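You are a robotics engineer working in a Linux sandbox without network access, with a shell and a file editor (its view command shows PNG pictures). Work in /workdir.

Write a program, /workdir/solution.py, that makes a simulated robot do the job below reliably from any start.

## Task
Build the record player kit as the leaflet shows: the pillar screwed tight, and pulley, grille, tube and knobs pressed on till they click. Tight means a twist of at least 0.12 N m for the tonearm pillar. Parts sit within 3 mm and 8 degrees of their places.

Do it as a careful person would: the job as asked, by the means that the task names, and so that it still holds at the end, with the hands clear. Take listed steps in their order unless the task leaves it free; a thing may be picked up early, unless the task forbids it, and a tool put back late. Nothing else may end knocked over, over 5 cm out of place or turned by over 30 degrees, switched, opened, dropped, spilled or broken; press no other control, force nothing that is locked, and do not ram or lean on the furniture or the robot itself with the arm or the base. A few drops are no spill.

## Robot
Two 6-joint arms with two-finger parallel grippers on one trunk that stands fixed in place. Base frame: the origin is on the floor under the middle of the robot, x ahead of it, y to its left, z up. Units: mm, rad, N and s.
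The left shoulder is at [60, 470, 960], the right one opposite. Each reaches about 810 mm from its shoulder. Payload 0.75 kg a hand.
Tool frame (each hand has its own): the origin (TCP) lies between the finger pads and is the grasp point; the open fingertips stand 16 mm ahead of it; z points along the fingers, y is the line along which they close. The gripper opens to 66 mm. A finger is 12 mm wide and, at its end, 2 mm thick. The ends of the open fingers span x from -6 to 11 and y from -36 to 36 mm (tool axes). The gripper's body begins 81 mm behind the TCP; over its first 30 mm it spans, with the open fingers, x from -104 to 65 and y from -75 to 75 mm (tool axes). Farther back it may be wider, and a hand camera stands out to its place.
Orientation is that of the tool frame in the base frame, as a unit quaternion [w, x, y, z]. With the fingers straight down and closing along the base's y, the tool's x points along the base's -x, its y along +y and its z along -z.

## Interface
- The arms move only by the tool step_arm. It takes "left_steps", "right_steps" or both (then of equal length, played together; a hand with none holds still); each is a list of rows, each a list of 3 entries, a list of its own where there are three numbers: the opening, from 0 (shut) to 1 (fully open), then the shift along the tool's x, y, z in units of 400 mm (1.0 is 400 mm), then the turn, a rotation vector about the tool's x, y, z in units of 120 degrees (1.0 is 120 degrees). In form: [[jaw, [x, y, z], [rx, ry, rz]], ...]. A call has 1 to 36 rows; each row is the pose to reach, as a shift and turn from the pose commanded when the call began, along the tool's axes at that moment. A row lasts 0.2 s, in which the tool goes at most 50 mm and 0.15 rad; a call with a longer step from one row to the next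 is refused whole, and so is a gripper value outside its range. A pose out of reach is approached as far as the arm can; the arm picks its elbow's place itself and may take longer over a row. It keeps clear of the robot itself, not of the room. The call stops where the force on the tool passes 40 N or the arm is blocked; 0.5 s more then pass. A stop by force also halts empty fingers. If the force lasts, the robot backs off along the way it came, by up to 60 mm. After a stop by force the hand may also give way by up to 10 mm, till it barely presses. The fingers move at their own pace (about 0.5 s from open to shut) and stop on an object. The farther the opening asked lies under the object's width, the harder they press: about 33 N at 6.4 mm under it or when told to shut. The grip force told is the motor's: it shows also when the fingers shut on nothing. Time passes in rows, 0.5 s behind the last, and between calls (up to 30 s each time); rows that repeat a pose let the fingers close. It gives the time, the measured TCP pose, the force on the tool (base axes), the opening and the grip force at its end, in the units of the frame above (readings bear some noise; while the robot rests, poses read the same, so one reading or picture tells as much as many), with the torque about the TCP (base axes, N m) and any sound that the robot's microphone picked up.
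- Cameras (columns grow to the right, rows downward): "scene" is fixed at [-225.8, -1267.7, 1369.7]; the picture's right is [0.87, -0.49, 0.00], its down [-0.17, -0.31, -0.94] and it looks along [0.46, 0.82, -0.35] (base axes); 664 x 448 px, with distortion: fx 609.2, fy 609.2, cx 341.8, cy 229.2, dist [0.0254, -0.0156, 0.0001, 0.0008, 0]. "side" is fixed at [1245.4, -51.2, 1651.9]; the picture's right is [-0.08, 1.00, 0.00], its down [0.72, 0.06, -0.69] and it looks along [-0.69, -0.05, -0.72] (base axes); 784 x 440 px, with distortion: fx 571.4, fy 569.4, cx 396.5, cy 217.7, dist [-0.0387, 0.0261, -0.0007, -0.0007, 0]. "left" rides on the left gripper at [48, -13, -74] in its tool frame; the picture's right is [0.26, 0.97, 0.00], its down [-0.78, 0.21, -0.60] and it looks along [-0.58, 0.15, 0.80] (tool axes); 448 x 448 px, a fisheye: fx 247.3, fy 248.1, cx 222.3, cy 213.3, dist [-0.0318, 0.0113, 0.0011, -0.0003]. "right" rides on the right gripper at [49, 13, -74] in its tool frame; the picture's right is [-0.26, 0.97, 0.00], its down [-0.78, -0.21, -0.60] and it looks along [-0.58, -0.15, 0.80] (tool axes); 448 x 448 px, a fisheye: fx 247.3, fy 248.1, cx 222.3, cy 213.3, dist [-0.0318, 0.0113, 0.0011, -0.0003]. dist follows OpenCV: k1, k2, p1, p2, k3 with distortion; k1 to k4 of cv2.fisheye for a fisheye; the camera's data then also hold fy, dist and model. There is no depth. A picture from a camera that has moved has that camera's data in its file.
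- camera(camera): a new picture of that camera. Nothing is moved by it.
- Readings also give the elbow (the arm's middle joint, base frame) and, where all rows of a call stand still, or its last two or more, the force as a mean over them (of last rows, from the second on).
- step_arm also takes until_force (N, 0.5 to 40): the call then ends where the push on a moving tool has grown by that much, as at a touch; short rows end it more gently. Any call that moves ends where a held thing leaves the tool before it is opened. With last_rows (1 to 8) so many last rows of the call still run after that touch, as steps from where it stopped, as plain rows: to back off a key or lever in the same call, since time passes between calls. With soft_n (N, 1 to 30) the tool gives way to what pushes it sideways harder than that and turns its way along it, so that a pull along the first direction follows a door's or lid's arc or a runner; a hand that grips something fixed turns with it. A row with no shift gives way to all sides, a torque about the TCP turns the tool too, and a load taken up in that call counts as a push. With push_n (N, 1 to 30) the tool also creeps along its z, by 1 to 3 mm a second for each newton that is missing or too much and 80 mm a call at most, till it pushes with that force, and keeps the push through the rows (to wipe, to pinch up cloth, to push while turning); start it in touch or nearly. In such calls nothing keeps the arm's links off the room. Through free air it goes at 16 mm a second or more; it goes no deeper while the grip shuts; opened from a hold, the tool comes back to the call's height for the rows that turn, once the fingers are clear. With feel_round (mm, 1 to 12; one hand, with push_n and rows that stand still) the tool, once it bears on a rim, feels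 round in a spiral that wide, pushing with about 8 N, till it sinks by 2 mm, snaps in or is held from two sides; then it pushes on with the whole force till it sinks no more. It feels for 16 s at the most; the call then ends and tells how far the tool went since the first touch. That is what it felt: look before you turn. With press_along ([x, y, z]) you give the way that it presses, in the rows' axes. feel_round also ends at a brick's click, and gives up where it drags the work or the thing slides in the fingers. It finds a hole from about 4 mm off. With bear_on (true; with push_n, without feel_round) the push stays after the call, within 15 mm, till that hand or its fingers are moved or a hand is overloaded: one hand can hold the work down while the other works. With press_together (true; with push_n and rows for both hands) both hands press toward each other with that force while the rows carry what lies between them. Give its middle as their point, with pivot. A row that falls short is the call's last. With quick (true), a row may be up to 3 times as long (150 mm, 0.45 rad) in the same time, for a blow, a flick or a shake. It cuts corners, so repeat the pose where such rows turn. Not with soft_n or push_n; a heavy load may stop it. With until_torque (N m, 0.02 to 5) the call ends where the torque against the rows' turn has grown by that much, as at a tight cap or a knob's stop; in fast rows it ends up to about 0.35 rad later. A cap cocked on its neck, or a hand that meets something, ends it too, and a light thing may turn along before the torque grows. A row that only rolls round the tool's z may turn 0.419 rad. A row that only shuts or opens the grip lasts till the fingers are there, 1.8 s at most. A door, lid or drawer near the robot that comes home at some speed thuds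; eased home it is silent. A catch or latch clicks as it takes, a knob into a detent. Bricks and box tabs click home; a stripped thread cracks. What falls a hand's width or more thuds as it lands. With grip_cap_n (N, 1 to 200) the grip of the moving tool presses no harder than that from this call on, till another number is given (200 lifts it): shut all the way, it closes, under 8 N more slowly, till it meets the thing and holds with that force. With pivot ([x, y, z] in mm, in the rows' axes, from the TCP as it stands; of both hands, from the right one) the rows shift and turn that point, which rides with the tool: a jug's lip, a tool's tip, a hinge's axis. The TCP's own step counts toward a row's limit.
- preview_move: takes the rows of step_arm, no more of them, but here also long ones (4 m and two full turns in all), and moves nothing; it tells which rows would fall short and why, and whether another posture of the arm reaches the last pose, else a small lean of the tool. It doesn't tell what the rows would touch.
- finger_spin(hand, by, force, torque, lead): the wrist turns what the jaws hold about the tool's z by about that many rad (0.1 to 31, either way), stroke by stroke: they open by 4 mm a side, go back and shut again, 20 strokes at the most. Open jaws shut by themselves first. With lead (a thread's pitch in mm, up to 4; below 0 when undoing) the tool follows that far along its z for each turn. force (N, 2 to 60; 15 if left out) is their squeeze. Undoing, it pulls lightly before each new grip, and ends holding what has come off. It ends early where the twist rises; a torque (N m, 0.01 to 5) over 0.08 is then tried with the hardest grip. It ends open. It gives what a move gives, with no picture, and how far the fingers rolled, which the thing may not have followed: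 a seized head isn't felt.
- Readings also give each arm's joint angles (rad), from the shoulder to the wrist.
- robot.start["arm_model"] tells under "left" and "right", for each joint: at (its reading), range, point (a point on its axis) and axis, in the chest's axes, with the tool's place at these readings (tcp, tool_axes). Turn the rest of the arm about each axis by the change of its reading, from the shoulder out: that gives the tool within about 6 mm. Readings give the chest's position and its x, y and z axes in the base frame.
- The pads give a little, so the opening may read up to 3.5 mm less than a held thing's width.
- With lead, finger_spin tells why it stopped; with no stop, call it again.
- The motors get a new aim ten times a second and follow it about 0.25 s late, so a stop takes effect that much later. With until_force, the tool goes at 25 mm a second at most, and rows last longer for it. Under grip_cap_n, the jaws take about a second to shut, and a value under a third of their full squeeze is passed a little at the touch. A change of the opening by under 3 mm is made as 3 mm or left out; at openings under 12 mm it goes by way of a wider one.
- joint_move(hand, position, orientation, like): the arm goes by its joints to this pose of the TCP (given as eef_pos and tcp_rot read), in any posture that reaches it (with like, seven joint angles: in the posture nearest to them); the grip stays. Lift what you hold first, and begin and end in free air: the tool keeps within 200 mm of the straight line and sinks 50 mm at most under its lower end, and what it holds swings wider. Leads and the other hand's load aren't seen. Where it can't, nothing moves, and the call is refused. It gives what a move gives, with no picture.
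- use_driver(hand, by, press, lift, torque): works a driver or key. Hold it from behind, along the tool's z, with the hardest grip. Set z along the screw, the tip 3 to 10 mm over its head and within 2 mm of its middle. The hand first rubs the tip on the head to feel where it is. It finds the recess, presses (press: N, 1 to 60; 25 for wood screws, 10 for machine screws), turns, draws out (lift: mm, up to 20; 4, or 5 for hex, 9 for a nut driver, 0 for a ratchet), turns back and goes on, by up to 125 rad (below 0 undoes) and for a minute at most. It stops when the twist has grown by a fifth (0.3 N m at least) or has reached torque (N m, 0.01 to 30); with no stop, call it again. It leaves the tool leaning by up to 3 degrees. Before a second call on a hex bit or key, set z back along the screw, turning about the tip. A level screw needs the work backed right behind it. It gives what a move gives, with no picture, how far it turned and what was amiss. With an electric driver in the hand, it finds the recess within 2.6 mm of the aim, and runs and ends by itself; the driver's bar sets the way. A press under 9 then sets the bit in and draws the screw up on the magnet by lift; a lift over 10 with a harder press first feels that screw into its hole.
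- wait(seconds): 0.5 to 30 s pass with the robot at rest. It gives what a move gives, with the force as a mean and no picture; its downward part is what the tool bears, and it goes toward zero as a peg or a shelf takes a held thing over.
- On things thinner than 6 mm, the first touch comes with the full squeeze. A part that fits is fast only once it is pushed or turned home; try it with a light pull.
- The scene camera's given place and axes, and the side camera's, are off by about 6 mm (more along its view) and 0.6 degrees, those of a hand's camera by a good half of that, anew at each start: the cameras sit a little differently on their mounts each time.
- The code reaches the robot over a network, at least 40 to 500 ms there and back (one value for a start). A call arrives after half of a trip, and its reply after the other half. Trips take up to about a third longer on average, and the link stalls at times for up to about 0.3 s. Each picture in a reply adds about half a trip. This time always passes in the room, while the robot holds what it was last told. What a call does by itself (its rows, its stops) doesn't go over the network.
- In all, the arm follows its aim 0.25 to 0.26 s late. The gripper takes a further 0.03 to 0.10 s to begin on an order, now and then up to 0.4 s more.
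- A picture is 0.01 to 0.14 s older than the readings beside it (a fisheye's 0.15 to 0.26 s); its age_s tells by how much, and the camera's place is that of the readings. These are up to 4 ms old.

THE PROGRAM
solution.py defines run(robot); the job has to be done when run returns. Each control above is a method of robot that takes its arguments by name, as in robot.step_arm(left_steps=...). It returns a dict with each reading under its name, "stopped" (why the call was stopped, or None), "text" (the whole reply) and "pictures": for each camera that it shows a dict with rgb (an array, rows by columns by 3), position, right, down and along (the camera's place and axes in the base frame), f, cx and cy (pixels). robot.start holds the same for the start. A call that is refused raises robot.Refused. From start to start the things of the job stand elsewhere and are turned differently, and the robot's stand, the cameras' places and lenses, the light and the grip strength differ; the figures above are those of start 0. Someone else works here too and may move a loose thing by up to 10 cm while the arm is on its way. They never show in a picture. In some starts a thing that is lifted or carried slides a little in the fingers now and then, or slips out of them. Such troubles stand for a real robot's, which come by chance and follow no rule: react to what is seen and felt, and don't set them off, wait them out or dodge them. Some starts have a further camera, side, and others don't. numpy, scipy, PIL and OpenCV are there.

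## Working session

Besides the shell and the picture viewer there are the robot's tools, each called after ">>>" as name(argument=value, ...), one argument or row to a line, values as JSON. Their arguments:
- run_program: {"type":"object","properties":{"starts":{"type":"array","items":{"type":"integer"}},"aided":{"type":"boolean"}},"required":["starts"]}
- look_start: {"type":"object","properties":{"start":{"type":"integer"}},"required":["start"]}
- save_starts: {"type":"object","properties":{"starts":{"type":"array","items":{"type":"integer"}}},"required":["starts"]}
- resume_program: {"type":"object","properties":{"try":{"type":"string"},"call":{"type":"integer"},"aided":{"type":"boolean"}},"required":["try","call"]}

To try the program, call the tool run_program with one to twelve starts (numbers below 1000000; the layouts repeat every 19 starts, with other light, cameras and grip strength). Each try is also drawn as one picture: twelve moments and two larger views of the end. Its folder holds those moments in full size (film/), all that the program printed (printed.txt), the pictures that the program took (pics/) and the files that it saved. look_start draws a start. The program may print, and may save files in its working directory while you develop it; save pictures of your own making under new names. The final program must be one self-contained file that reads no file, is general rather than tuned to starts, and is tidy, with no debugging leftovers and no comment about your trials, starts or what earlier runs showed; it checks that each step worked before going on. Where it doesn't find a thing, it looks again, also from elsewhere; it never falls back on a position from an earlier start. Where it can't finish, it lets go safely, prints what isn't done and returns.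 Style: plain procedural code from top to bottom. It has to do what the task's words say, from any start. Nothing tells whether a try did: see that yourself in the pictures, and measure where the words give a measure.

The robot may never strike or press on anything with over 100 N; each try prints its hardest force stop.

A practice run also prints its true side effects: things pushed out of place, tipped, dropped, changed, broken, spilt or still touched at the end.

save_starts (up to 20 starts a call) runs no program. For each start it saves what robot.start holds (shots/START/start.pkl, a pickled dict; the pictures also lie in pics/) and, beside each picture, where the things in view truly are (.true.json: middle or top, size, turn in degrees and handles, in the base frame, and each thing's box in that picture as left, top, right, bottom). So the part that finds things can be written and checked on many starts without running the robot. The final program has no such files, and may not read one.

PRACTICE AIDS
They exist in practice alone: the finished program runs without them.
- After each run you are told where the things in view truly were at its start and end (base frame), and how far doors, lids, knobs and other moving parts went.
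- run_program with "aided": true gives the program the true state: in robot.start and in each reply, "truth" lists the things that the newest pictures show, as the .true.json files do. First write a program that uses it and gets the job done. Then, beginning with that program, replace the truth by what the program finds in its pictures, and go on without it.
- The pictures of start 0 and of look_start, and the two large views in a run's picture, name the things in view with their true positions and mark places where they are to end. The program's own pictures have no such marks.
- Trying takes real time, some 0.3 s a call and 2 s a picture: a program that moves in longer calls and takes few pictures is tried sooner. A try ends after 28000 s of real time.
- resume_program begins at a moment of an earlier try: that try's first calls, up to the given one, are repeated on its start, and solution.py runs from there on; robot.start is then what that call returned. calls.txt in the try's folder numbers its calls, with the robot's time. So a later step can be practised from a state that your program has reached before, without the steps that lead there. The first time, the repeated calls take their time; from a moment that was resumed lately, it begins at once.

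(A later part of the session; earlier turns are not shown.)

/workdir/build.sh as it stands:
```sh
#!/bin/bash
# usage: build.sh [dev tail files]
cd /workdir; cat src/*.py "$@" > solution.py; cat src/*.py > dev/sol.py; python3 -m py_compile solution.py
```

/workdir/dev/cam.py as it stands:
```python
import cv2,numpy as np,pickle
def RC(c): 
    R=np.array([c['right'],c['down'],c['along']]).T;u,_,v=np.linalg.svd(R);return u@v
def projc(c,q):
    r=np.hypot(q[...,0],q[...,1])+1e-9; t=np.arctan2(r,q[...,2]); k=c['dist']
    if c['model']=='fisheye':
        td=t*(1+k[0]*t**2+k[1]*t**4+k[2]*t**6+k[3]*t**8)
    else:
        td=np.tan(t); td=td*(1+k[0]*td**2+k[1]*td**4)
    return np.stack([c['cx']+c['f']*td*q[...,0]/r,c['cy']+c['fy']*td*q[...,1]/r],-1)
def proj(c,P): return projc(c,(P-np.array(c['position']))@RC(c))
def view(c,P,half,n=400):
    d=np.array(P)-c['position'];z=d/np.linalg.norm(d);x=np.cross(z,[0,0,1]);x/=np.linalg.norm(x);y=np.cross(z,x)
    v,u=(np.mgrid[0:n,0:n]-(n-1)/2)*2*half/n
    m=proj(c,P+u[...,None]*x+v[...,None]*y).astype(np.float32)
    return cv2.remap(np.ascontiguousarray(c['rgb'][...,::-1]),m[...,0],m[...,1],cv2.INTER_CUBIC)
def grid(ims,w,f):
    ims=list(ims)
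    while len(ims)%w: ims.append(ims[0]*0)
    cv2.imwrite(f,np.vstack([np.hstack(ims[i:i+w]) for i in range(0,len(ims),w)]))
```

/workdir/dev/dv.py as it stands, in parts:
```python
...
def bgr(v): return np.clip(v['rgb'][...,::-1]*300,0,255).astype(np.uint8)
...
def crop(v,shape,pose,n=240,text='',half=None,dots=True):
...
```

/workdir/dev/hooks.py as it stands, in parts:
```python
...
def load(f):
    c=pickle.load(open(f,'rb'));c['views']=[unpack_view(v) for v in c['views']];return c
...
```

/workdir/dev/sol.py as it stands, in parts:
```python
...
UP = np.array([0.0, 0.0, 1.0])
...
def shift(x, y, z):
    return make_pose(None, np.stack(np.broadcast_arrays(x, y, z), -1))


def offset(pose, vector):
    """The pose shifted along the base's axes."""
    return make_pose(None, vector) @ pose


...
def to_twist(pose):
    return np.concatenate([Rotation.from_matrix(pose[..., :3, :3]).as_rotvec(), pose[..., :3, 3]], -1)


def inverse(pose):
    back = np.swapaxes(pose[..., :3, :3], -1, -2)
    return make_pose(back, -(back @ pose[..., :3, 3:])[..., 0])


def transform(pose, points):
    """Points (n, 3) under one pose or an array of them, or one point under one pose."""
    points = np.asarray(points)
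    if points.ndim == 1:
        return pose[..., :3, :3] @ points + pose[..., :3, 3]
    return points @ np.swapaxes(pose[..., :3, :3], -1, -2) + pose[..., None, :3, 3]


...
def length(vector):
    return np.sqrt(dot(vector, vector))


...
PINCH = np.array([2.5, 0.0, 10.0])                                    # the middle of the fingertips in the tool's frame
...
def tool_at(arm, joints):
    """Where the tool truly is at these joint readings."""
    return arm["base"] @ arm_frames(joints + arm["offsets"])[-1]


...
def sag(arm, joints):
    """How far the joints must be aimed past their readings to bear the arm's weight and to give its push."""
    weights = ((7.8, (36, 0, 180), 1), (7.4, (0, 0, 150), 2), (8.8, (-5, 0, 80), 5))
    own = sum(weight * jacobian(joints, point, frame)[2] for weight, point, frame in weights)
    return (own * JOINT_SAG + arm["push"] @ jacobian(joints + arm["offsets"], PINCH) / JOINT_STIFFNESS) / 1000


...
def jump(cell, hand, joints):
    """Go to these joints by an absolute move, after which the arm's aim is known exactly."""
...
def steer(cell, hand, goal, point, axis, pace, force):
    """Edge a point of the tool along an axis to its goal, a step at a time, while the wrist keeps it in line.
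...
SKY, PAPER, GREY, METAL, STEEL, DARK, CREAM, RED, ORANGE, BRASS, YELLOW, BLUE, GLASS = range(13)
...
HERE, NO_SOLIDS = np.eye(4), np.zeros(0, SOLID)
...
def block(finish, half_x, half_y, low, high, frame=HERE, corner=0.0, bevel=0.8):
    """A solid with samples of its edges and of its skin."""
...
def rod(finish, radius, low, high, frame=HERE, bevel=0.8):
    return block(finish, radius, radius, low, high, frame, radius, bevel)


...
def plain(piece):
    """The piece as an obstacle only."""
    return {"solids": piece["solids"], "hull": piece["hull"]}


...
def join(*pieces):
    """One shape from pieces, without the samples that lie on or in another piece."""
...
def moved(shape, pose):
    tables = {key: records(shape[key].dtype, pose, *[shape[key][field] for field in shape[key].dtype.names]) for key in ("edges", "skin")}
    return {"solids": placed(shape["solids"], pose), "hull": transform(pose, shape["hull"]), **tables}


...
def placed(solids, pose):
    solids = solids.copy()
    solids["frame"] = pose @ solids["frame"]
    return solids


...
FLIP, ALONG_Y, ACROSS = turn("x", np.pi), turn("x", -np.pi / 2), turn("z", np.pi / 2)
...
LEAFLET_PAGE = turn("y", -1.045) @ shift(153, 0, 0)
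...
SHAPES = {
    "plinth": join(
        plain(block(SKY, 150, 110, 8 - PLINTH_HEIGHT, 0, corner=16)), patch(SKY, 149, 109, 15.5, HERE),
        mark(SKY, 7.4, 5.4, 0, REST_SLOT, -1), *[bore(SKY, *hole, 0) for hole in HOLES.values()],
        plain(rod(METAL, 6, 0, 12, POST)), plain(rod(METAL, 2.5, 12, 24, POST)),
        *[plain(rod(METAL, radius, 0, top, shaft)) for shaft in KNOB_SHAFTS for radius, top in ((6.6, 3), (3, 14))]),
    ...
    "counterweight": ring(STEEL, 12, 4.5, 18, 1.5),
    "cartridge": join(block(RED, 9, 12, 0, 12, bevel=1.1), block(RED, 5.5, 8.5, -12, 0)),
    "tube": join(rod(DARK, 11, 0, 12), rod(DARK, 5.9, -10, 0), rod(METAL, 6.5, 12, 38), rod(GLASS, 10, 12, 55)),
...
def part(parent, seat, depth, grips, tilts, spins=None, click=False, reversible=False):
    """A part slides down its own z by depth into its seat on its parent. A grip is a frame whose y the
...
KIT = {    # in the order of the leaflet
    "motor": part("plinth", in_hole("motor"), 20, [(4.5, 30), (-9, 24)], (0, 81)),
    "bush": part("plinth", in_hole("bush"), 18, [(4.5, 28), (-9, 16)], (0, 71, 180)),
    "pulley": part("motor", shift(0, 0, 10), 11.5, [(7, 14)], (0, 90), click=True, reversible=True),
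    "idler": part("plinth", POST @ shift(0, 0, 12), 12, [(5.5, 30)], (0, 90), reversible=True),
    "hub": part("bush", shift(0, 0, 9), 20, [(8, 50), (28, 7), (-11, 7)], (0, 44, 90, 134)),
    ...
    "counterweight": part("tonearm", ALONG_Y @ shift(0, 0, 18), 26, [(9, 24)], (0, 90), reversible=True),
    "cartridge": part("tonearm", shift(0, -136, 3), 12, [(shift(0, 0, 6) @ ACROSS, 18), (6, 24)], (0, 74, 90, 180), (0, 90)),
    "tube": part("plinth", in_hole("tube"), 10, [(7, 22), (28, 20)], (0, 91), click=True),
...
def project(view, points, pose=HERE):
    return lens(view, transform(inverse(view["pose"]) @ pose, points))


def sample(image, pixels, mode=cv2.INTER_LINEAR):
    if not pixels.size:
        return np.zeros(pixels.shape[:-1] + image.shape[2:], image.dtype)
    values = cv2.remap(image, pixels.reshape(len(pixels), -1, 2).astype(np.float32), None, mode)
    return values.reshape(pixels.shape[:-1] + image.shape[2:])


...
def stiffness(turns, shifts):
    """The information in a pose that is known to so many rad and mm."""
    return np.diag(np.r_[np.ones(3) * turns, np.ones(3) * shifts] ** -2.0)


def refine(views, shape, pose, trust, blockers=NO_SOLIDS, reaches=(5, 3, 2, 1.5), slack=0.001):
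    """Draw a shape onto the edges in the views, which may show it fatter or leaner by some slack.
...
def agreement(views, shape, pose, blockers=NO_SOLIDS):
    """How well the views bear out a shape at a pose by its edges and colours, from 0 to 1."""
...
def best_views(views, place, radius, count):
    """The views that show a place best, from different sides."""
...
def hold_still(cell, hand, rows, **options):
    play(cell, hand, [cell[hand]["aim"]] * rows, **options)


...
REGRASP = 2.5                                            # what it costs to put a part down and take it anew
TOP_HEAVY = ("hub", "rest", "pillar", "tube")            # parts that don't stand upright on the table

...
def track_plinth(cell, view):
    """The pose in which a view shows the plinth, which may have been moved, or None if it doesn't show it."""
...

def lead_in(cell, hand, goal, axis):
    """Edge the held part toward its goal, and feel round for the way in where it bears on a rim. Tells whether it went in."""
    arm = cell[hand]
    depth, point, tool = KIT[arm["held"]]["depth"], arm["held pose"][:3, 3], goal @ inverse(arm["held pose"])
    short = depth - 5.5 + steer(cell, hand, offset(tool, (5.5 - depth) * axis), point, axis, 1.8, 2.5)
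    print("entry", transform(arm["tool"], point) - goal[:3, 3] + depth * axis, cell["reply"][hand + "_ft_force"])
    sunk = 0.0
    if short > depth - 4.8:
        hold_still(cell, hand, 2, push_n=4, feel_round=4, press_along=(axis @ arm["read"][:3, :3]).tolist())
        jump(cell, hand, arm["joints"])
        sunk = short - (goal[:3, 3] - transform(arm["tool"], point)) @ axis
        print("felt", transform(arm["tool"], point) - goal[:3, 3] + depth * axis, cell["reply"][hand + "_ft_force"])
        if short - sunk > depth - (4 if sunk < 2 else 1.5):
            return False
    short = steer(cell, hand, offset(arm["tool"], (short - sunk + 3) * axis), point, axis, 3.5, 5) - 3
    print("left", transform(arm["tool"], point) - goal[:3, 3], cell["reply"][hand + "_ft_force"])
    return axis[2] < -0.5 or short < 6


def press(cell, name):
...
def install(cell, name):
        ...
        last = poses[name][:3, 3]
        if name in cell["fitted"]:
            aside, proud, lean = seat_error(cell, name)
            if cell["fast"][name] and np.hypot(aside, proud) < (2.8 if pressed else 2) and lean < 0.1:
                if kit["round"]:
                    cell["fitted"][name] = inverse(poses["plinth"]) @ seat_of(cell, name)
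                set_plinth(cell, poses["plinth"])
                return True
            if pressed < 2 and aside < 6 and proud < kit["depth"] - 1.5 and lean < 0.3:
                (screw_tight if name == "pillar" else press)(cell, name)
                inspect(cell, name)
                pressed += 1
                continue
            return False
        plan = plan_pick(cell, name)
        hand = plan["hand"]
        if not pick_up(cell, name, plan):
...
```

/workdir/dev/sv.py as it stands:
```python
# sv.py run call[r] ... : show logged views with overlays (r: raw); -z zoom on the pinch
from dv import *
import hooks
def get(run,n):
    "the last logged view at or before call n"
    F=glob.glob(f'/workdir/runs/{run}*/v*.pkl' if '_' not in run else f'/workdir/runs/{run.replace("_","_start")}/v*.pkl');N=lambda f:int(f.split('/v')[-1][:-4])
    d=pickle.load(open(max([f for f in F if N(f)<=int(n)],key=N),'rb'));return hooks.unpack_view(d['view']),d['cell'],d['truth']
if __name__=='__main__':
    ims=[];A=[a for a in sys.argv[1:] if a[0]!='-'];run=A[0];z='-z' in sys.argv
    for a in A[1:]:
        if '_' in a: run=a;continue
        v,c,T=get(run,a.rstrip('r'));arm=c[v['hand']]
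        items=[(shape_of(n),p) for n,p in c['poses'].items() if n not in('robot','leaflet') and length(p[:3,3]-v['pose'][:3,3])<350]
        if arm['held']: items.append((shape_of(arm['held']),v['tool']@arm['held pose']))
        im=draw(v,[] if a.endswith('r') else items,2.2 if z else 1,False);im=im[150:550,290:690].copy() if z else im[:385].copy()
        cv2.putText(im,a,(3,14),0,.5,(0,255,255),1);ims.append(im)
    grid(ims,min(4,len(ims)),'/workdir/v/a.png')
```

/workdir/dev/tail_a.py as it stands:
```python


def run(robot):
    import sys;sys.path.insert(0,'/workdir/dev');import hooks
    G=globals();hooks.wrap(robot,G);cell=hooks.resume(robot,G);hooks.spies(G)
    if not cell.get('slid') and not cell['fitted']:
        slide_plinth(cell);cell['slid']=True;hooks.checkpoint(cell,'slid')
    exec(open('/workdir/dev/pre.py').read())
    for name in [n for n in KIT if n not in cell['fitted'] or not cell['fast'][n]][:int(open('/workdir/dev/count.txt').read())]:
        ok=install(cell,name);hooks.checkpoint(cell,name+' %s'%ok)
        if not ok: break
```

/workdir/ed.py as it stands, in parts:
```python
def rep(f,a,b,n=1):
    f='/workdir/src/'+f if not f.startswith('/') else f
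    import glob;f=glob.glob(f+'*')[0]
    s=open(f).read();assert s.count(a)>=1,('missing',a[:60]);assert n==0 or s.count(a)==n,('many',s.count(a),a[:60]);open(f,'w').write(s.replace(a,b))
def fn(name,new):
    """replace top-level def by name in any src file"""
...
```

```bash
cd /workdir; cd dev; cat > t15.py <<'E'
from sv import *
best=[]
for s in (0,3,5,8,10,12,14):
    c=hooks.load(f'cell{s}.pkl');L=pickle.load(open(f'found{s}.pkl','rb'))['leaflet']@LEAFLET_PAGE
    a,b=np.mgrid[153:-153:-.45,211:-211:-.45];P=transform(L,np.stack([a,b,0*a],-1).reshape(-1,3))
    for v in c['views']:
        px=project(v,P[::97]);sg=v['pose'][:3,3]-P[::97];w=(sample(v['free'],px)*(sg@L[:3,2])/length(sg)**3).mean()
        best.append((w,cv2.remap(bgr(v),project(v,P).reshape(*a.shape,2),None,cv2.INTER_CUBIC)));best.sort(key=lambda x:-x[0]);best=best[:2]
grid([b[1] for b in best],2,'/workdir/v/a.png')
E
python t15.py
```

```text
(no output)
```

View /workdir/v/a.png

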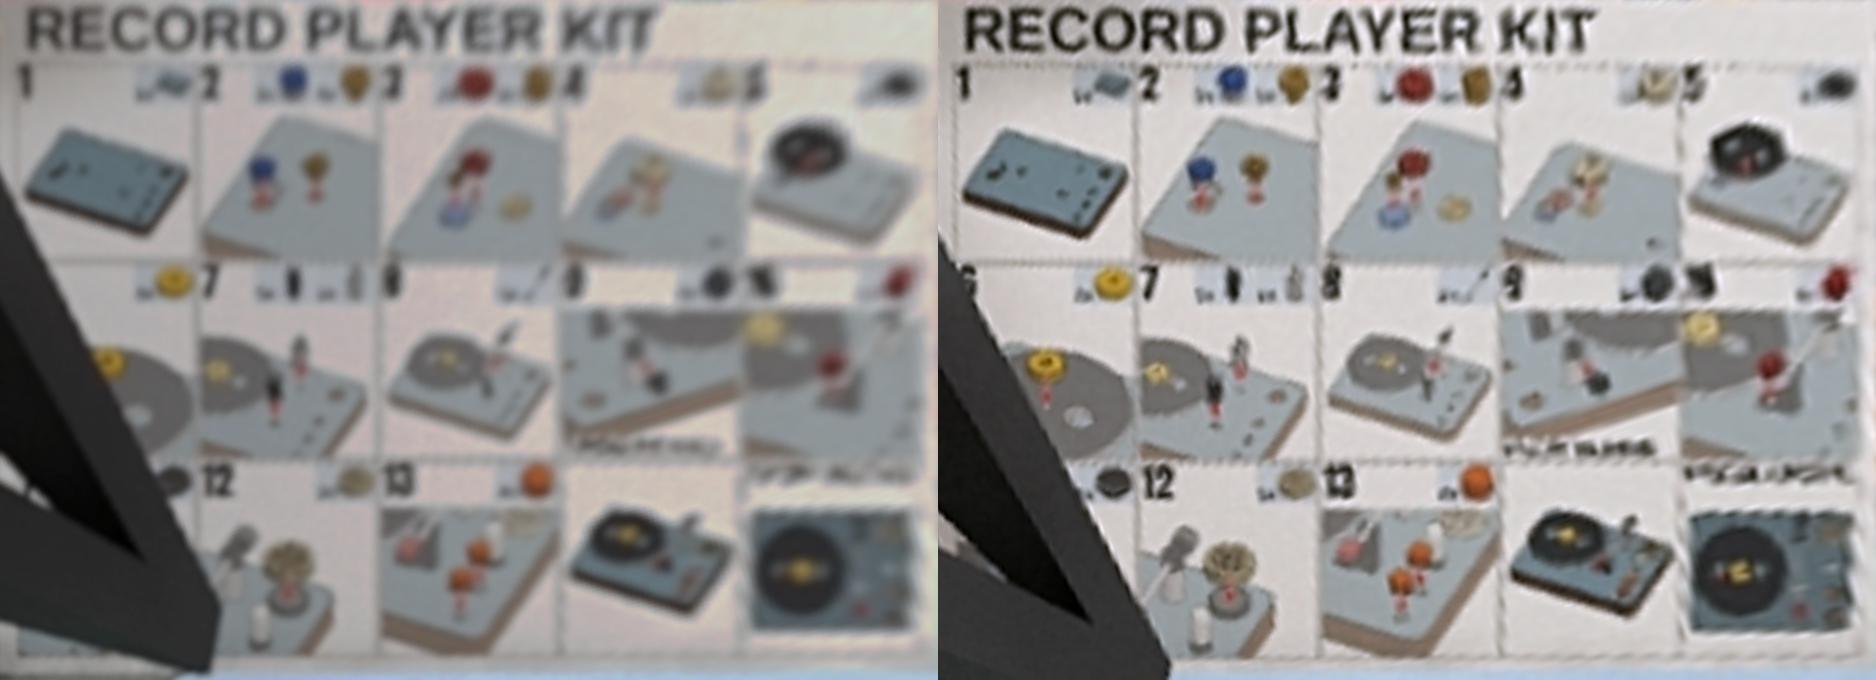

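```bash
cd /workdir/dev && export OMP_NUM_THREADS=1 && cat > t16.py <<'E'
from sv import *
sets=[];V=[]
for f in sorted(glob.glob('/workdir/runs/027_start0/v*.pkl')):
    n=int(f.split('/v')[-1][:-4]);v,c,T=get('027_0',n);p0=c['fitted'].pop('cartridge');pl=track_plinth(c,v);V.append(dict(v,pose=inverse(pl)@v['pose']))
ta=refine(V,SHAPES['tonearm'],c['fitted']['tonearm'],stiffness(.02,2))[0];print(to_twist(ta)*[57,57,57,1,1,1],transform(ta,[0,-136,3]))
sets.append((V,offset(p0,5*UP),placed(SHAPES['tonearm']['solids'],ta)))
for s in (7,13,14,17):
    c=hooks.load(f'cell{s}.pkl');p=pickle.load(open(f'found{s}.pkl','rb'))['cartridge'];sets.append((best_views(c['views'],p[:3,3],20,4),p,NO_SOLIDS))
def mk(q): return join(block(RED,q[0],q[1],0,q[2],bevel=q[6]),block(RED,q[3],q[4],-q[5],0))
def ev(q):
    sh=mk(q);P=[refine(V,sh,p,stiffness(.1,3),o)[0] for V,p,o in sets];return np.array([agreement(V,sh,p,o) for (V,_,o),p in zip(sets,P)]),P
q=np.array([9,12,10,6,9,10,1.]);w=np.array([2,1,1,1,1]);b=ev(q)[0]@w
for st in (1,.5,.25):
    for i in range(7):
        for d in (st,-st):
            r=q+np.eye(7)[i]*d;s=ev(r)[0]@w
            if s>b: b,q=s,r
s,P=ev(q);print(q,s,to_twist(P[0])*[57,57,57,1,1,1]);print(ev([9,12,12,5.5,8.5,12,1.1])[0])
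ims=[crop(v,join(moved(mk(q),P[0]),moved(join(block(DARK, 10.6, 14.5, -3, 3, shift(0, -135.5, 0), 3)),ta)),HERE,260) for v in V]+[crop(VV[0],mk(q),p,260) for (VV,_,_),p in zip(sets[1:],P[1:])]
grid(ims,5,'/workdir/v/a.png')
E
python t16.py
```

```text
[ 0.1  0.2  0.2 54.9 62.  51.2] [ 55.3 -74.   54. ]
[ 8.8 11.5 10.   5.8  8.8 10.8  0.5] [0.6 0.4 0.4 0.5 0.5] [ -1.9   2.6  -0.6  55.5 -74.3  58.2]
[0.3 0.3 0.3 0.3 0.3]
```

View /workdir/v/a.png

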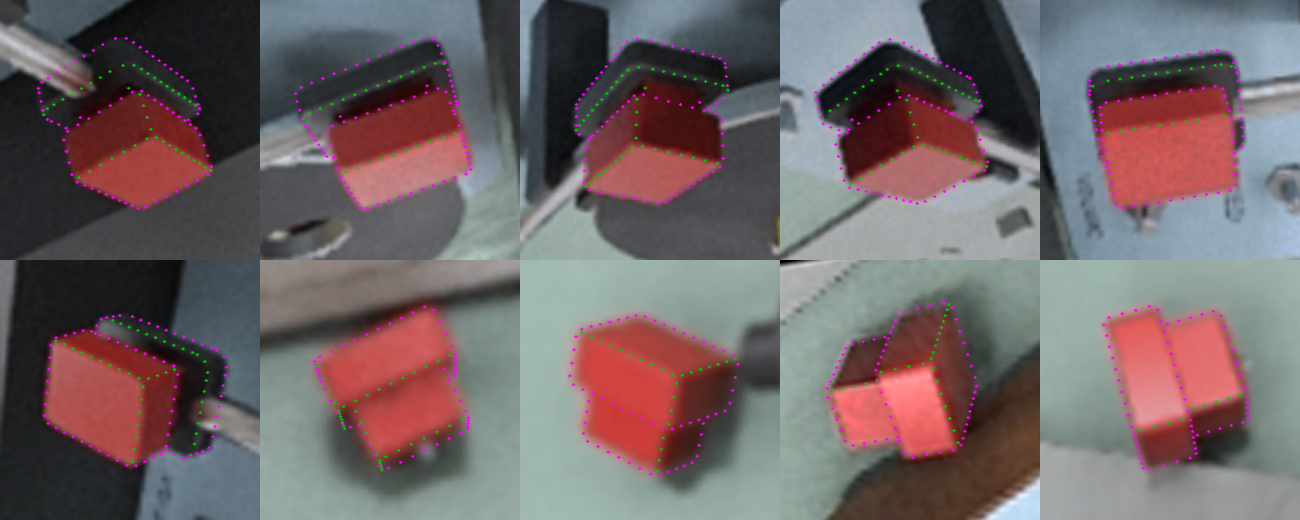

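```bash
cd /workdir && grep -h -E "inspect|pressed|^==|left \[|plan_pick" runs/021_start0/printed.txt runs/022_start0/printed.txt runs/025_start0/printed.txt runs/012_start0/printed.txt| cut -c1-150; grep -A0 -E "^#10(5[0-9]|6[0-9])" runs/026_start0/trace.txt | cut -c1-220
```

```text
  #186 plan_pick bush left w28 pitch 45 cost 0.3+0.6
left [-0.1  1.2  8.5] [-3.6, 6.5, 9.4]
  #231 inspect 2 views 0.20 at [-55.6   0.5   5.3] err [0.8 9.8 2.1] TRUE [-56.   0.   7.] tilt 2
pressed 10 [-0.1 -0.5  0.5] [-2.4, 1.1, 5.9]
pressed 18 [-0.5 -0.6  0.1] [0.5, -0.6, 11.4]
pressed 18 [-0.5 -0.6  0. ] [-0.4, 0.1, 14.0]
pressed 25 [-0.7  0.  -2.5] [1.5, -2.5, 15.0]
pressed 25 [-0.7  0.  -5.2] [1.3, -3.9, 14.3]
pressed 31 [-1.1 -0.3 -9.7] [3.3, -4.1, 17.8]
pressed 31 [-1.  -0.3 -9.8] [1.7, -2.9, 25.2]
  #259 inspect 3 views 0.58 at [-55.5  -0.5  -4.8] err [ 0.7 -0.3  1.5] TRUE [-56.  -1.  -3.] tilt 0
== bush True: call 258, clock 360, cpu 3, real 120
  #259 plan_pick pulley right w14 pitch 45 cost 0.9+1.4
left [0.6 1.  0.6] [-4.6, -8.1, 8.8]
  #309 inspect 3 views 0.22 at [-104.2  -35.9   17.2] err [0.8 0.2 1.6] TRUE [-103.4  -36.8   18. ] tilt 0
pressed 10 [0.3 0.  0.6] [0.2, 1.5, 8.1]
pressed 18 [0.3 0.  0.5] [-0.9, 0.3, 14.4]
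pressed 18 [0.3 0.  0.5] [-0.7, 0.2, 14.6]
pressed 25 [ 0.5  0.3 -0.4] [-0.5, 0.8, 20.9]
  #335 inspect 3 views 0.28 at [-104.7  -35.8   16.7] err [ 0.3 -0.3  1.3] TRUE [-103.4  -36.8   17. ] tilt 0
== pulley True: call 334, clock 462, cpu 5, real 219
  #335 plan_pick idler right w30 pitch 22 cost 0.2+0.2
left [ 0.3  0.7 -1.1] [2.7, 0.6, 12.2]
  #383 inspect 3 views 0.66 at [-92.1 -17.2  17.5] err [0.2 0.  1.2] TRUE [-91.7 -17.6  18. ] tilt 0
== idler True: call 382, clock 523, cpu 6, real 278
  #383 plan_pick hub left w50 pitch 22 cost 0.2+0.2
left [-0.5 -0.1  0.7] [-1.1, 2.6, 8.7]
  #428 inspect 3 views 0.46 at [-54.9  -0.1  19.2] err [0.1 0.2 0.3] TRUE [-55.  -1.  20.] tilt 0
== hub True: call 427, clock 583, cpu 8, real 339
  #428 plan_pick platter left w43 pitch 0 cost 0.6+0.0
== platter False: call 445, clock 612, cpu 8, real 369
  #427 plan_pick platter left w43 pitch 8 cost 1.6+0.1
left [ 0.1 -1.   1.5] [-1.2, 2.7, 5.0]
  #471 inspect 3 views 0.57 at [-55.2  -0.   30.4] err [0.2 0.4 0.3] TRUE [-55.  -1.  32.] tilt 0
== platter True: call 470, clock 633, cpu 3, real 49
  #471 plan_pick adapter right w38 pitch 8 cost 0.4+0.0
left [ 0.1  0.7 -0.7] [1.8, 5.5, 10.8]
  #521 inspect 3 views 0.58 at [-55.2   0.1  40.8] err [ 0.1 -0.   1.4] TRUE [-55.  -2.  42.] tilt 0
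== adapter True: call 520, clock 693, cpu 4, real 121
  #521 plan_pick rest right w14 pitch 0 cost 0.0+0.0
left [ 0.2  0.8 -2.3] [-0.2, -1.5, 8.2]
  #567 inspect 3 views 0.57 at [ 54.9 -28.   20.3] err [ 0.1 -0.7  0.2] TRUE [ 55.5 -28.   22. ] tilt 0
== rest True: call 566, clock 747, cpu 5, real 179
  #567 plan_pick pillar right w23 pitch 120 cost 0.7+4.6
  #590 plan_pick pillar right w23 pitch 52 cost 0.7+0.8
left [0.9 0.3 1.9] [-6.8, -8.2, 7.6]
  #634 inspect 3 views 0.15 at [55.2 62.4 25.2] err [0.5 2.  0.8] TRUE [54.9 62.  27. ] tilt 0
pressed 10 [0.3 0.  0.4] [-0.3, -0.6, 8.1]
pressed 18 [ 0.4 -0.   0.3] [-0.2, -1.2, 13.4]
pressed 18 [ 0.4 -0.   0.3] [-1.3, -0.6, 13.5]
pressed 25 [ 0.3 -0.1  0.3] [1.9, 2.0, 20.5]
pressed 25 [ 0.3 -0.1  0.3] [-1.1, -0.7, 19.1]
pressed 31 [ 0.3 -0.1  0.3] [3.7, 5.9, 22.4]
pressed 31 [ 0.3 -0.1  0.3] [4.2, 5.7, 22.3]
  #663 inspect 3 views 0.11 at [55.4 62.3 25.8] err [0.5 2.6 0.5] TRUE [54.9 62.  27. ] tilt 0
== pillar True: call 662, clock 914, cpu 11, real 378
  #936 inspect 3 views 0.11 at [55.2 62.3 22.9] err [ 0.4 -0.3  0.2] TRUE [54.9 63.  24. ] tilt 0
== pillar True: call 935, clock 1242, cpu 4, real 290
  #936 plan_pick tonearm right w22 pitch 15 cost 0.7+0.2
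left [ 0.6 -0.1 -0.2] [-3.3, -4.5, 7.0]
  #982 inspect 3 views 0.40 at [55.   9.  51.3] err [0.  0.3 0.9] TRUE [55.9  9.  52. ] tilt 0
== tonearm True: call 981, clock 1296, cpu 6, real 367
  #982 plan_pick counterweight right w24 pitch 38 cost 0.5+0.9
== counterweight False: call 1061, clock 1390, cpu 8, real 762
== slid: call 143, clock 199, cpu 1, real 34
  #144 plan_pick motor left w30 pitch 45 cost 0.5+0.6
  #156 plan_pick motor left w30 pitch 45 cost 1.1+0.6
== motor True TRUE [-105.4  -35.8    1. ] tilt 0: call 186, clock 258, cpu 3, real 79
  #187 plan_pick bush left w28 pitch 45 cost 0.3+0.6
== bush True TRUE [-55.   0.  13.] tilt 1: call 208, clock 290, cpu 3, real 104
  #209 plan_pick pulley right w14 pitch 45 cost 0.9+0.9
pressed 10 [3.9 5.9 7.3] [-0.3, -1.7, 9.0]
pressed 20 [3.9 5.9 7.2] [4.0, 6.2, 15.2]
pressed 28 [4.  5.8 7.1] [1.2, 2.7, 20.5]
== pulley True TRUE [-107.9   -7.9    8. ] tilt 180: call 245, clock 336, cpu 4, real 142
  #246 plan_pick idler right w30 pitch 22 cost 0.2+0.2
#1050 r n1 daim [-0.   2.1  2.8  4.  -0.5  0. ] dq [ 1.6  1.8  6.1 -0.9 -5.3  1.8] lead [ 6.7 10.7 14.4  0.5  0.2 12.8] F [0.7, 0.0, 1.2] w 22.8
#1051 r n1 daim [-0.   2.1  2.7  2.6 -2.3  0. ] dq [ 0.6  0.7  4.3  2.1 -1.4  8.3] lead [ 6.1 12.2 12.7  1.  -0.8  4.5] F [0.1, 0.5, 1.6] w 22.8
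#1052 r n1 daim [-0.   2.2  2.6  0.9 -4.5  0. ] dq [ 0.8  0.6  3.9  0.  -4.5  0.8] lead [ 5.2 13.7 11.4  1.9 -0.7  3.8] F [1.0, 0.4, 1.4] w 22.8
#1053 r n1 daim [-0.   2.2  2.6  0.  -5.1  0. ] dq [-0.1  2.5  3.4  0.  -6.  -0.1] lead [ 5.3 13.4 10.5  1.9  0.1  4. ] F [0.4, 0.1, 2.0] w 22.8
#1054 r n1 daim [-0.   2.2  2.5 -0.  -5.2  0. ] dq [ 0.7  4.6 -2.  -1.9 -1.7  1.3] lead [ 4.5 11.1 15.   3.7 -3.4  2.7] F [0.1, -0.1, 2.6] w 22.8
#1055 r n1 daim [-0.   2.2  2.5  0.1 -4.1  0. ] dq [ 1.6 -2.3  7.3 -1.8 -8.5  2.2] lead [ 2.9 15.6 10.2  5.7  1.   0.5] F [0.7, 1.5, 1.3] w 22.8
#1056 r n1 daim [-0.   2.3  2.5 -0.8 -4.6  0. ] dq [-1.2  7.5 -3.8  3.8 -1.  -2.6] lead [ 4.1 10.5 16.4  1.  -2.6  3.2] F [0.0, 0.9, 2.4] w 22.8
#1057 r n1 daim [-0.   2.3  2.5 -1.3 -3.2  0. ] dq [ 0.9 -1.9  7.6 -1.9 -9.2  1.5] lead [ 3.1 14.6 11.3  1.6  3.5  1.6] F [-0.5, 2.5, 4.0] w 22.8
#1058 r n1 daim [-0.   2.3  2.4 -1.5 -3.7  0. ] dq [ 0.   1.3 -1.6 -0.   0.3  0. ] lead [ 3.  15.6 15.3  0.  -0.5  1.7] F [-0.1, 2.1, 5.6] w 22.8
#1059 r n2 daim [ -4.6   9.2  13.9  -2.1 -14.1   0.2] dq [ -1.6   2.6  17.7  -1.8 -14.9   1.8] lead [ 0.  22.2 11.4 -0.2  0.2  0. ] F [-0.3, -0.6, 3.0] w 22.8
#1061 r n1 daim [-0.1  4.7  4.3 -0.1 -9.   0.1] dq [-0.   0.7 -0.7  1.9 -9.8 -0.8] lead [ 0.1  4.1  5.3 -1.9  0.5  1.1] F [-0.8, 1.5, 2.9] w 22.8
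#1062 r n1 daim [-0.1  4.7  4.4 -0.9 -4.5  0.1] dq [ 0.4 -0.1  0.2 -1.  -1.9  0.7] lead [-0.3  9.   9.6 -1.8 -2.1  0.4] F [-0.4, 0.7, 1.3] w 22.8
#1063 r n1 daim [-0.1  4.7  4.5 -0.8 -3.8  0.1] dq [-0.2 -1.4  6.  -0.  -9.1 -0.2] lead [-0.2 15.1  8.  -2.6  3.2  0.7] F [0.8, 2.0, 4.3] w 22.8
#1064 r n1 daim [-0.1  4.8  4.4 -0.7 -3.5  0.1] dq [-0.2  1.   5.2 -0.9 -3.5  0.1] lead [-0.1 18.8  7.2 -2.4  3.1  0.6] F [1.8, 2.9, 4.0] w 22.8
#1065 r n1 daim [-0.1  4.8  4.3 -0.2 -5.6  0.1] dq [ 0.2  5.8  1.2 -0.9  0.2  0.6] lead [-0.4 17.9 10.2 -1.7 -2.8  0.2] F [-0.8, -1.9, 4.8] w 22.8
#1066 r n1 daim [-0.   2.1  1.8 -0.1 -2.7  0. ] dq [-0.1  1.6  0.1 -0.  -1.7 -0.1] lead [-0.4 18.4 11.9 -1.7 -3.7  0.3] F [-1.1, -1.4, 5.0] w 22.8
#1067 r n2 daim [0. 0. 0. 0. 0. 0.] dq [ 0.2 -1.5  0.7 -1.  -1.1  0.6] lead [-0.6 19.9 11.1 -0.7 -2.7 -0.3] F [0.2, -1.4, 1.0] w 32.9
#1068 r n5 daim [  5.7 -66.  -77.    3.4 123.7  -5.8] dq [ -0.1 -36.  -59.3   2.8 118.5  -1.8] lead [  5.2 -10.3  -6.2  -0.1   2.3  -4.3] F [0.2, 0.1, -3.3] w 32.9
#1069 r n5 daim [ -49.  -199.5  245.5   99.6 -314.2   38.8] dq [ -37.8 -198.4  225.6   95.8 -303.8   31.4] lead [ -5.9 -13.8  14.2   3.1  -5.7   3.2] F [2.0, 7.3, 0.1] w 65.8
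```

```bash
cd /workdir && cat ed.py && python - <<'E'
from ed import *
rep('25','"cartridge": join(block(RED, 9, 12, 0, 12, bevel=1.1), block(RED, 5.5, 8.5, -12, 0)),','"cartridge": join(block(RED, 9, 11.8, 0, 10), block(RED, 6, 9, -11, 0), plain(rod(METAL, 0.6, -14, -11))),')
rep('25','''part("tonearm", shift(0, -136, 3), 12, [(shift(0, 0, 6) @ ACROSS, 18), (6, 24)], (0, 74, 90, 180), (0, 90)),''','''part("tonearm", shift(0, -136, 3), 11, [(shift(0, 0, 5) @ ACROSS, 18), (5, 24)], (0, 74, 180), (0, 90)),''')
rep('60','TOP_HEAVY = ("hub", "rest", "pillar", "tube")           ','TOP_HEAVY = ("hub", "rest", "pillar", "cartridge", "tube")')
fn('lead_in','''def lead_in(cell, hand, goal, axis):
    """Edge the held part toward its goal, and feel round for the way in where it bears on a rim. Tells whether it went in."""
    arm, kit = cell[hand], KIT[cell[hand]["held"]]
    depth, point, tool = kit["depth"], arm["held pose"][:3, 3], goal @ inverse(arm["held pose"])
    short = depth - 5.5 + steer(cell, hand, offset(tool, (5.5 - depth) * axis), point, axis, 1.8, 2.5)
    print("entry", transform(arm["tool"], point) - goal[:3, 3] + depth * axis, cell["reply"][hand + "_ft_force"])
    sunk = 0.0
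    if short > depth - 4.8:
        hold_still(cell, hand, 2, push_n=4, feel_round=4, press_along=(axis @ arm["read"][:3, :3]).tolist())
        jump(cell, hand, arm["joints"])
        sunk = short - (goal[:3, 3] - transform(arm["tool"], point)) @ axis
        print("felt", transform(arm["tool"], point) - goal[:3, 3] + depth * axis, cell["reply"][hand + "_ft_force"])
        if short - sunk > depth - (4 if sunk < 2 else 1.5):
            return False
    beyond = -1 if kit["parent"] == "tonearm" else 3
    short = steer(cell, hand, offset(arm["tool"], (short - sunk + beyond) * axis), point, axis, 3.5, 5) - beyond
    print("left", transform(arm["tool"], point) - goal[:3, 3], cell["reply"][hand + "_ft_force"])
    return axis[2] < -0.5 or short < 6
''')
rep('70','if pressed < 2 and aside < 6','if pressed < 2 and "tonearm" not in (name, kit["parent"]) and aside < 6')
E
./build.sh dev/tail_a.py
```

```text
def rep(f,a,b,n=1):
    f='/workdir/src/'+f if not f.startswith('/') else f
    import glob;f=glob.glob(f+'*')[0]
    s=open(f).read();assert s.count(a)>=1,('missing',a[:60]);assert n==0 or s.count(a)==n,('many',s.count(a),a[:60]);open(f,'w').write(s.replace(a,b))
def fn(name,new):
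    """replace top-level def by name in any src file"""
    import glob,re
    for f in sorted(glob.glob('/workdir/src/*.py')):
        s=open(f).read();m=re.search(r'^def '+name+r'\(.*?(?=\n\n\n|\Z)',s,re.S|re.M)
        if m:
            t=s[:m.start()]+new.strip('\n')+s[m.end():] if new.strip() else s[:m.start()-3]+s[m.end():]
            open(f,'w').write(t.rstrip('\n')+'\n');return
    raise KeyError(name)
```

>>> resume_program(
  try="026_start0",
  call=1030,
  aided=true,
)

```text
start 0: the program ran to its end; ended at 1407 s after 40 calls; force stops 0; side effects: none; picture: runs/028_start0/film.png
truly, at the start (base frame, mm): player plinth middle [550.0, 70.0, 772.0], turned -90.0 degrees; brass bearing bush middle [514.0, 237.0, 752.0], turned -27.0 degrees; small motor middle [444.0, 231.0, 755.0], turned -3.0 degrees; rubber idler wheel middle [511.0, -314.0, 751.0], turned -91.0 degrees; drive hub middle [447.0, 339.0, 770.0], turned 48.0 degrees; turntable platter middle [600.0, 380.0, 765.0], turned 0.0 degrees; singles adapter middle [440.0, -333.0, 751.0], turned -90.0 degrees; forked arm rest middle [590.0, -210.0, 782.0], turned -90.0 degrees; tonearm middle [547.0, -145.0, 764.0], turned -90.0 degrees; counterweight middle [519.0, -92.0, 749.0], turned -11.0 degrees; pickup cartridge middle [569.0, -262.0, 758.0], turned -180.0 degrees; small speaker middle [724.0, -314.0, 755.0], turned 152.0 degrees; motor pulley middle [623.0, -220.0, 753.0], turned 31.0 degrees; tonearm pillar middle [690.0, -222.0, 757.0], turned 114.0 degrees; speaker grille middle [590.0, -333.0, 753.0], turned -90.0 degrees; amplifier tube middle [681.0, -156.0, 756.0], turned 51.0 degrees
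truly, at the end (base frame, mm): player plinth middle [293.0, 36.0, 772.0], turned -91.0 degrees; drive hub middle [294.0, 92.0, 800.0], turned -79.0 degrees; turntable platter middle [293.0, 91.0, 812.0], turned 27.0 degrees; singles adapter middle [294.0, 92.0, 822.0], turned -168.0 degrees; forked arm rest middle [264.0, -17.0, 802.0], turned -91.0 degrees; tonearm middle [301.0, -17.0, 832.0], turned -92.0 degrees; counterweight middle [381.0, -20.0, 832.0], turned 88.0 degrees; pickup cartridge middle [218.0, -12.0, 839.0], turned -92.0 degrees; small speaker middle [724.0, -314.0, 755.0], turned 152.0 degrees; tonearm pillar middle [354.0, -20.0, 804.0], turned -104.0 degrees; speaker grille middle [590.0, -333.0, 753.0], turned -90.0 degrees; amplifier tube middle [681.0, -156.0, 757.0], turned 51.0 degrees; ribbed knob middle [396.0, -125.0, 753.0], turned -22.0 degrees; ribbed knob middle [491.0, -380.0, 752.0], turned -5.0 degrees; parts board middle [550.0, 380.0, 753.0], turned -90.0 degrees
resume /workdir/runs/026_start0/ck1030.pkl 1030 0.1
  #1030 plan_pick cartridge right w24 pitch 8 cost 0.1+0.3
  #1041 reach_in miss [ 1.2 -0.2  2.8] width 22.8
  #1045 held 0.36 moved [-0.1 -2.2 -1.7] w 22.8 tilt 1/1
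  #1049 held 0.32 moved [-0.3  0.1  0.1] w 22.8 tilt 1/2
entry [-0.6 -2.2 -5.1] [-1.6, -4.1, 2.3]
left [-0.5  1.7  5.8] [-0.9, 0.6, 9.5]
  #1070 inspect 3 views 0.12 at [ 53.1 -73.7  57.9] err [2.  6.1 1.4] TRUE [ 49.3 -74.2  59. ] tilt 41
== cartridge False: call 1069, clock 1406, cpu 3, real 60
```

```bash
cd /workdir && grep -A0 -E "^#10(4[5-9]|5[0-9]|6[0-2])" runs/028_start0/trace.txt | cut -c1-200; cd dev; cat > t17.py <<'E'
# t17.py run from to : pinch path relative to first
from dv import *
import json,hooks
run=sys.argv[1].replace('_','_start');a,b=map(int,sys.argv[2:4])
c=pickle.load(open(sorted(glob.glob(f'/workdir/runs/{run}/v*.pkl'))[-1],'rb'))['cell'];p0=None
for l in open(f'/workdir/runs/{run}/raw.txt'):
    n,h,held,aim,q,qq,F,T,push=json.loads(l)
    if a<=n<=b:
        t=tool_at(c[h],np.array(q));p=transform(t,PINCH);ta=transform(tool_at(c[h],np.array(aim)-sag(c[h],np.array(q))),PINCH)
        if p0 is None: p0=p;print(p,np.round(q,2))
        print(n,held,p-p0,'aim',ta-p0,F,T)
E
python t17.py 028_0 1047 1061; python sv.py 028_0 1034 1045 1049 1064 -z
```

```text
#1046 r n3 daim [ 20.2 -30.9  20.8 -11.3  -7.1  53.6] dq [ 19.3  -5.7  14.8 -12.    1.4  41.2] lead [  5.6 -14.   18.8  -1.8 -10.3  10.4] F [1.7, 4.2, -2.5] w 22.8
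#1047 r n4 daim [ -0.4  45.4  22.    5.8 -41.3  -2. ] dq [  0.5  16.7  31.9   1.5 -53.1   1.3] lead [ 4.8 14.8  8.6  2.5  1.6  7.1] F [-0.3, 0.9, 2.6] w 22.8
#1048 r n1 daim [0. 0. 0. 0. 0. 0.] dq [0. 0. 0. 0. 0. 0.] lead [ 4.8 14.8  8.6  2.5  1.6  7.1] F [0.9, 0.7, 2.1] w 22.8
#1050 r n1 daim [-0.   2.5  2.6  0.3 -0.7 -0.2] dq [-0.5  7.4  0.4  1.5  9.4 -1.1] lead [ 5.2  9.9 10.7  1.3 -8.6  8. ] F [-0.9, -3.3, 0.2] w 22.8
#1051 r n1 daim [-0.   2.5  2.3  0.2 -6.2 -0.2] dq [ -0.7   2.9   2.5   2.7 -10.6  -2.4] lead [ 5.8  9.5 10.5 -1.2 -4.1 10.1] F [0.9, 0.2, 1.0] w 22.8
#1052 r n1 daim [-0.   2.5  2.3 -0.2 -3.9 -0.3] dq [ 1.   1.2  3.4  0.2 -9.2  3.3] lead [ 4.8 10.9  9.4 -1.6  1.2  6.5] F [0.5, 1.1, 1.3] w 22.8
#1053 r n1 daim [-0.   2.6  2.4 -1.4 -2.6 -0.3] dq [-0.2  1.4  0.4 -1.1  0.9  0.3] lead [ 4.9 12.  11.4 -1.9 -2.3  5.9] F [0.4, 0.1, 1.5] w 22.8
#1054 r n1 daim [-0.   2.6  2.3 -0.7 -3.5 -0.3] dq [-1.2  2.4  0.9  2.4 -4.  -2.6] lead [ 6.1 12.3 12.7 -5.1 -1.8  8.3] F [-0.8, 0.2, 2.5] w 22.8
#1055 r n1 daim [-0.   2.6  2.3 -0.4 -2.8 -0.3] dq [ 1.8  2.1  3.1 -3.1 -6.3  3. ] lead [ 4.3 12.8 11.9 -2.3  1.7  5. ] F [0.9, 0.7, 2.3] w 22.8
#1056 r n1 daim [-0.   2.6  2.3 -1.1 -2.7 -0.3] dq [-0.1  1.   6.1  0.3 -7.1 -0.7] lead [ 4.4 14.4  8.  -3.7  6.1  5.4] F [1.2, 1.3, 2.0] w 22.8
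#1057 r n1 daim [-0.   2.6  2.2 -1.1 -4.1 -0.3] dq [-0.5  6.9  2.  -2.4  5.4 -2.2] lead [ 4.8 10.1  8.1 -2.4 -3.5  7.3] F [-1.6, -4.1, 2.3] w 22.8
#1058 r n1 daim [-0.1  5.3  4.   0.2 -9.3 -0.5] dq [  2.8   0.5  -0.3  -2.9 -10.3   4. ] lead [ 2.  14.9 12.5  0.7 -2.5  2.9] F [-1.0, -2.0, 6.0] w 22.8
#1059 r n1 daim [-0.1  5.3  4.2 -1.8 -4.9 -0.4] dq [-0.1  1.  -0.8  2.6 -5.3 -4.4] lead [ 2.  19.2 17.5 -3.7 -1.9  6.8] F [-0.9, 0.6, 9.5] w 22.8
#1060 r n2 daim [0. 0. 0. 0. 0. 0.] dq [ 0.4  0.2 -0.2  2.  -0.9  2.2] lead [ 1.6 19.  17.7 -5.7 -1.   4.6] F [0.4, 0.4, 0.3] w 32.9
#1061 r n5 daim [ -11.  -101.5  -54.1   -6.9  117.7    1.4] dq [ -6.7 -67.9 -36.1  -7.5 119.3  -1.8] lead [ -2.7 -15.    0.1  -5.1  -2.8   7.8] F [-0.1, 0.5, -2.4] w 32.9
#1062 r n4 daim [ -17.2  -75.9   85.6   58.7 -135.6   83.4] dq [ -16.7  -80.6   75.7   52.1 -136.8   78.3] lead [ -3.1 -11.3  10.3   1.2  -0.4  13. ] F [1.8, 6.0, -0.4] w 65.8
[219.9 -14.1 863.5] [ 1.2  0.5  1.5  0.1  1.  -0.3]
1047 cartridge [0. 0. 0.] aim [-4.2 -3.5 -9.6] [-0.3, 0.9, 2.6] [-0.04, 0.05, 0.0]
1048 cartridge [0. 0. 0.] aim [-4.2 -3.5 -9.6] [0.9, 0.7, 2.1] [-0.07, 0.08, 0.03]
1050 cartridge [-1.  -2.6 -3.8] aim [ -4.6  -4.4 -11.5] [-0.9, -3.3, 0.2] [0.07, 0.03, 0.03]
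1051 cartridge [-0.8 -1.5 -5.7] aim [ -4.5  -4.2 -13.2] [0.9, 0.2, 1.0] [-0.04, -0.01, -0.01]
1052 cartridge [-1.  -0.8 -7.1] aim [ -4.5  -4.5 -15. ] [0.5, 1.1, 1.3] [-0.06, -0.01, 0.03]
1053 cartridge [-0.9 -1.3 -7.9] aim [ -4.4  -5.1 -16.9] [0.4, 0.1, 1.5] [-0.02, 0.02, 0.05]
1054 cartridge [-0.6 -1.1 -9.2] aim [ -4.4  -5.5 -18.7] [-0.8, 0.2, 2.5] [-0.02, 0.04, 0.05]
1055 cartridge [ -0.9  -1.  -11. ] aim [ -4.5  -6.  -20.5] [0.9, 0.7, 2.3] [-0.05, 0.04, 0.05]
1056 cartridge [ -1.1  -1.7 -13.1] aim [ -4.4  -6.6 -22.4] [1.2, 1.3, 2.0] [-0.05, 0.06, 0.01]
1057 cartridge [ -1.4  -4.3 -17.1] aim [ -4.3  -6.8 -24.2] [-1.6, -4.1, 2.3] [-0.04, -0.01, 0.0]
1058 cartridge [ -1.4  -2.  -17.1] aim [ -4.3  -7.  -27.7] [-1.0, -2.0, 6.0] [-0.06, 0.07, 0.05]
1059 cartridge [ -1.3  -0.7 -17.2] aim [ -4.3  -8.2 -31.3] [-0.9, 0.6, 9.5] [-0.04, 0.03, -0.03]
1060 cartridge [ -1.7  -0.2 -17.2] aim [ -4.3  -8.2 -31.3] [0.4, 0.4, 0.3] [-0.07, 0.01, -0.04]
1061 None [-0.1 -7.9 23.6] aim [ 2.6 -7.1 30.8] [-0.1, 0.5, -2.4] [0.08, 0.02, -0.07]
```

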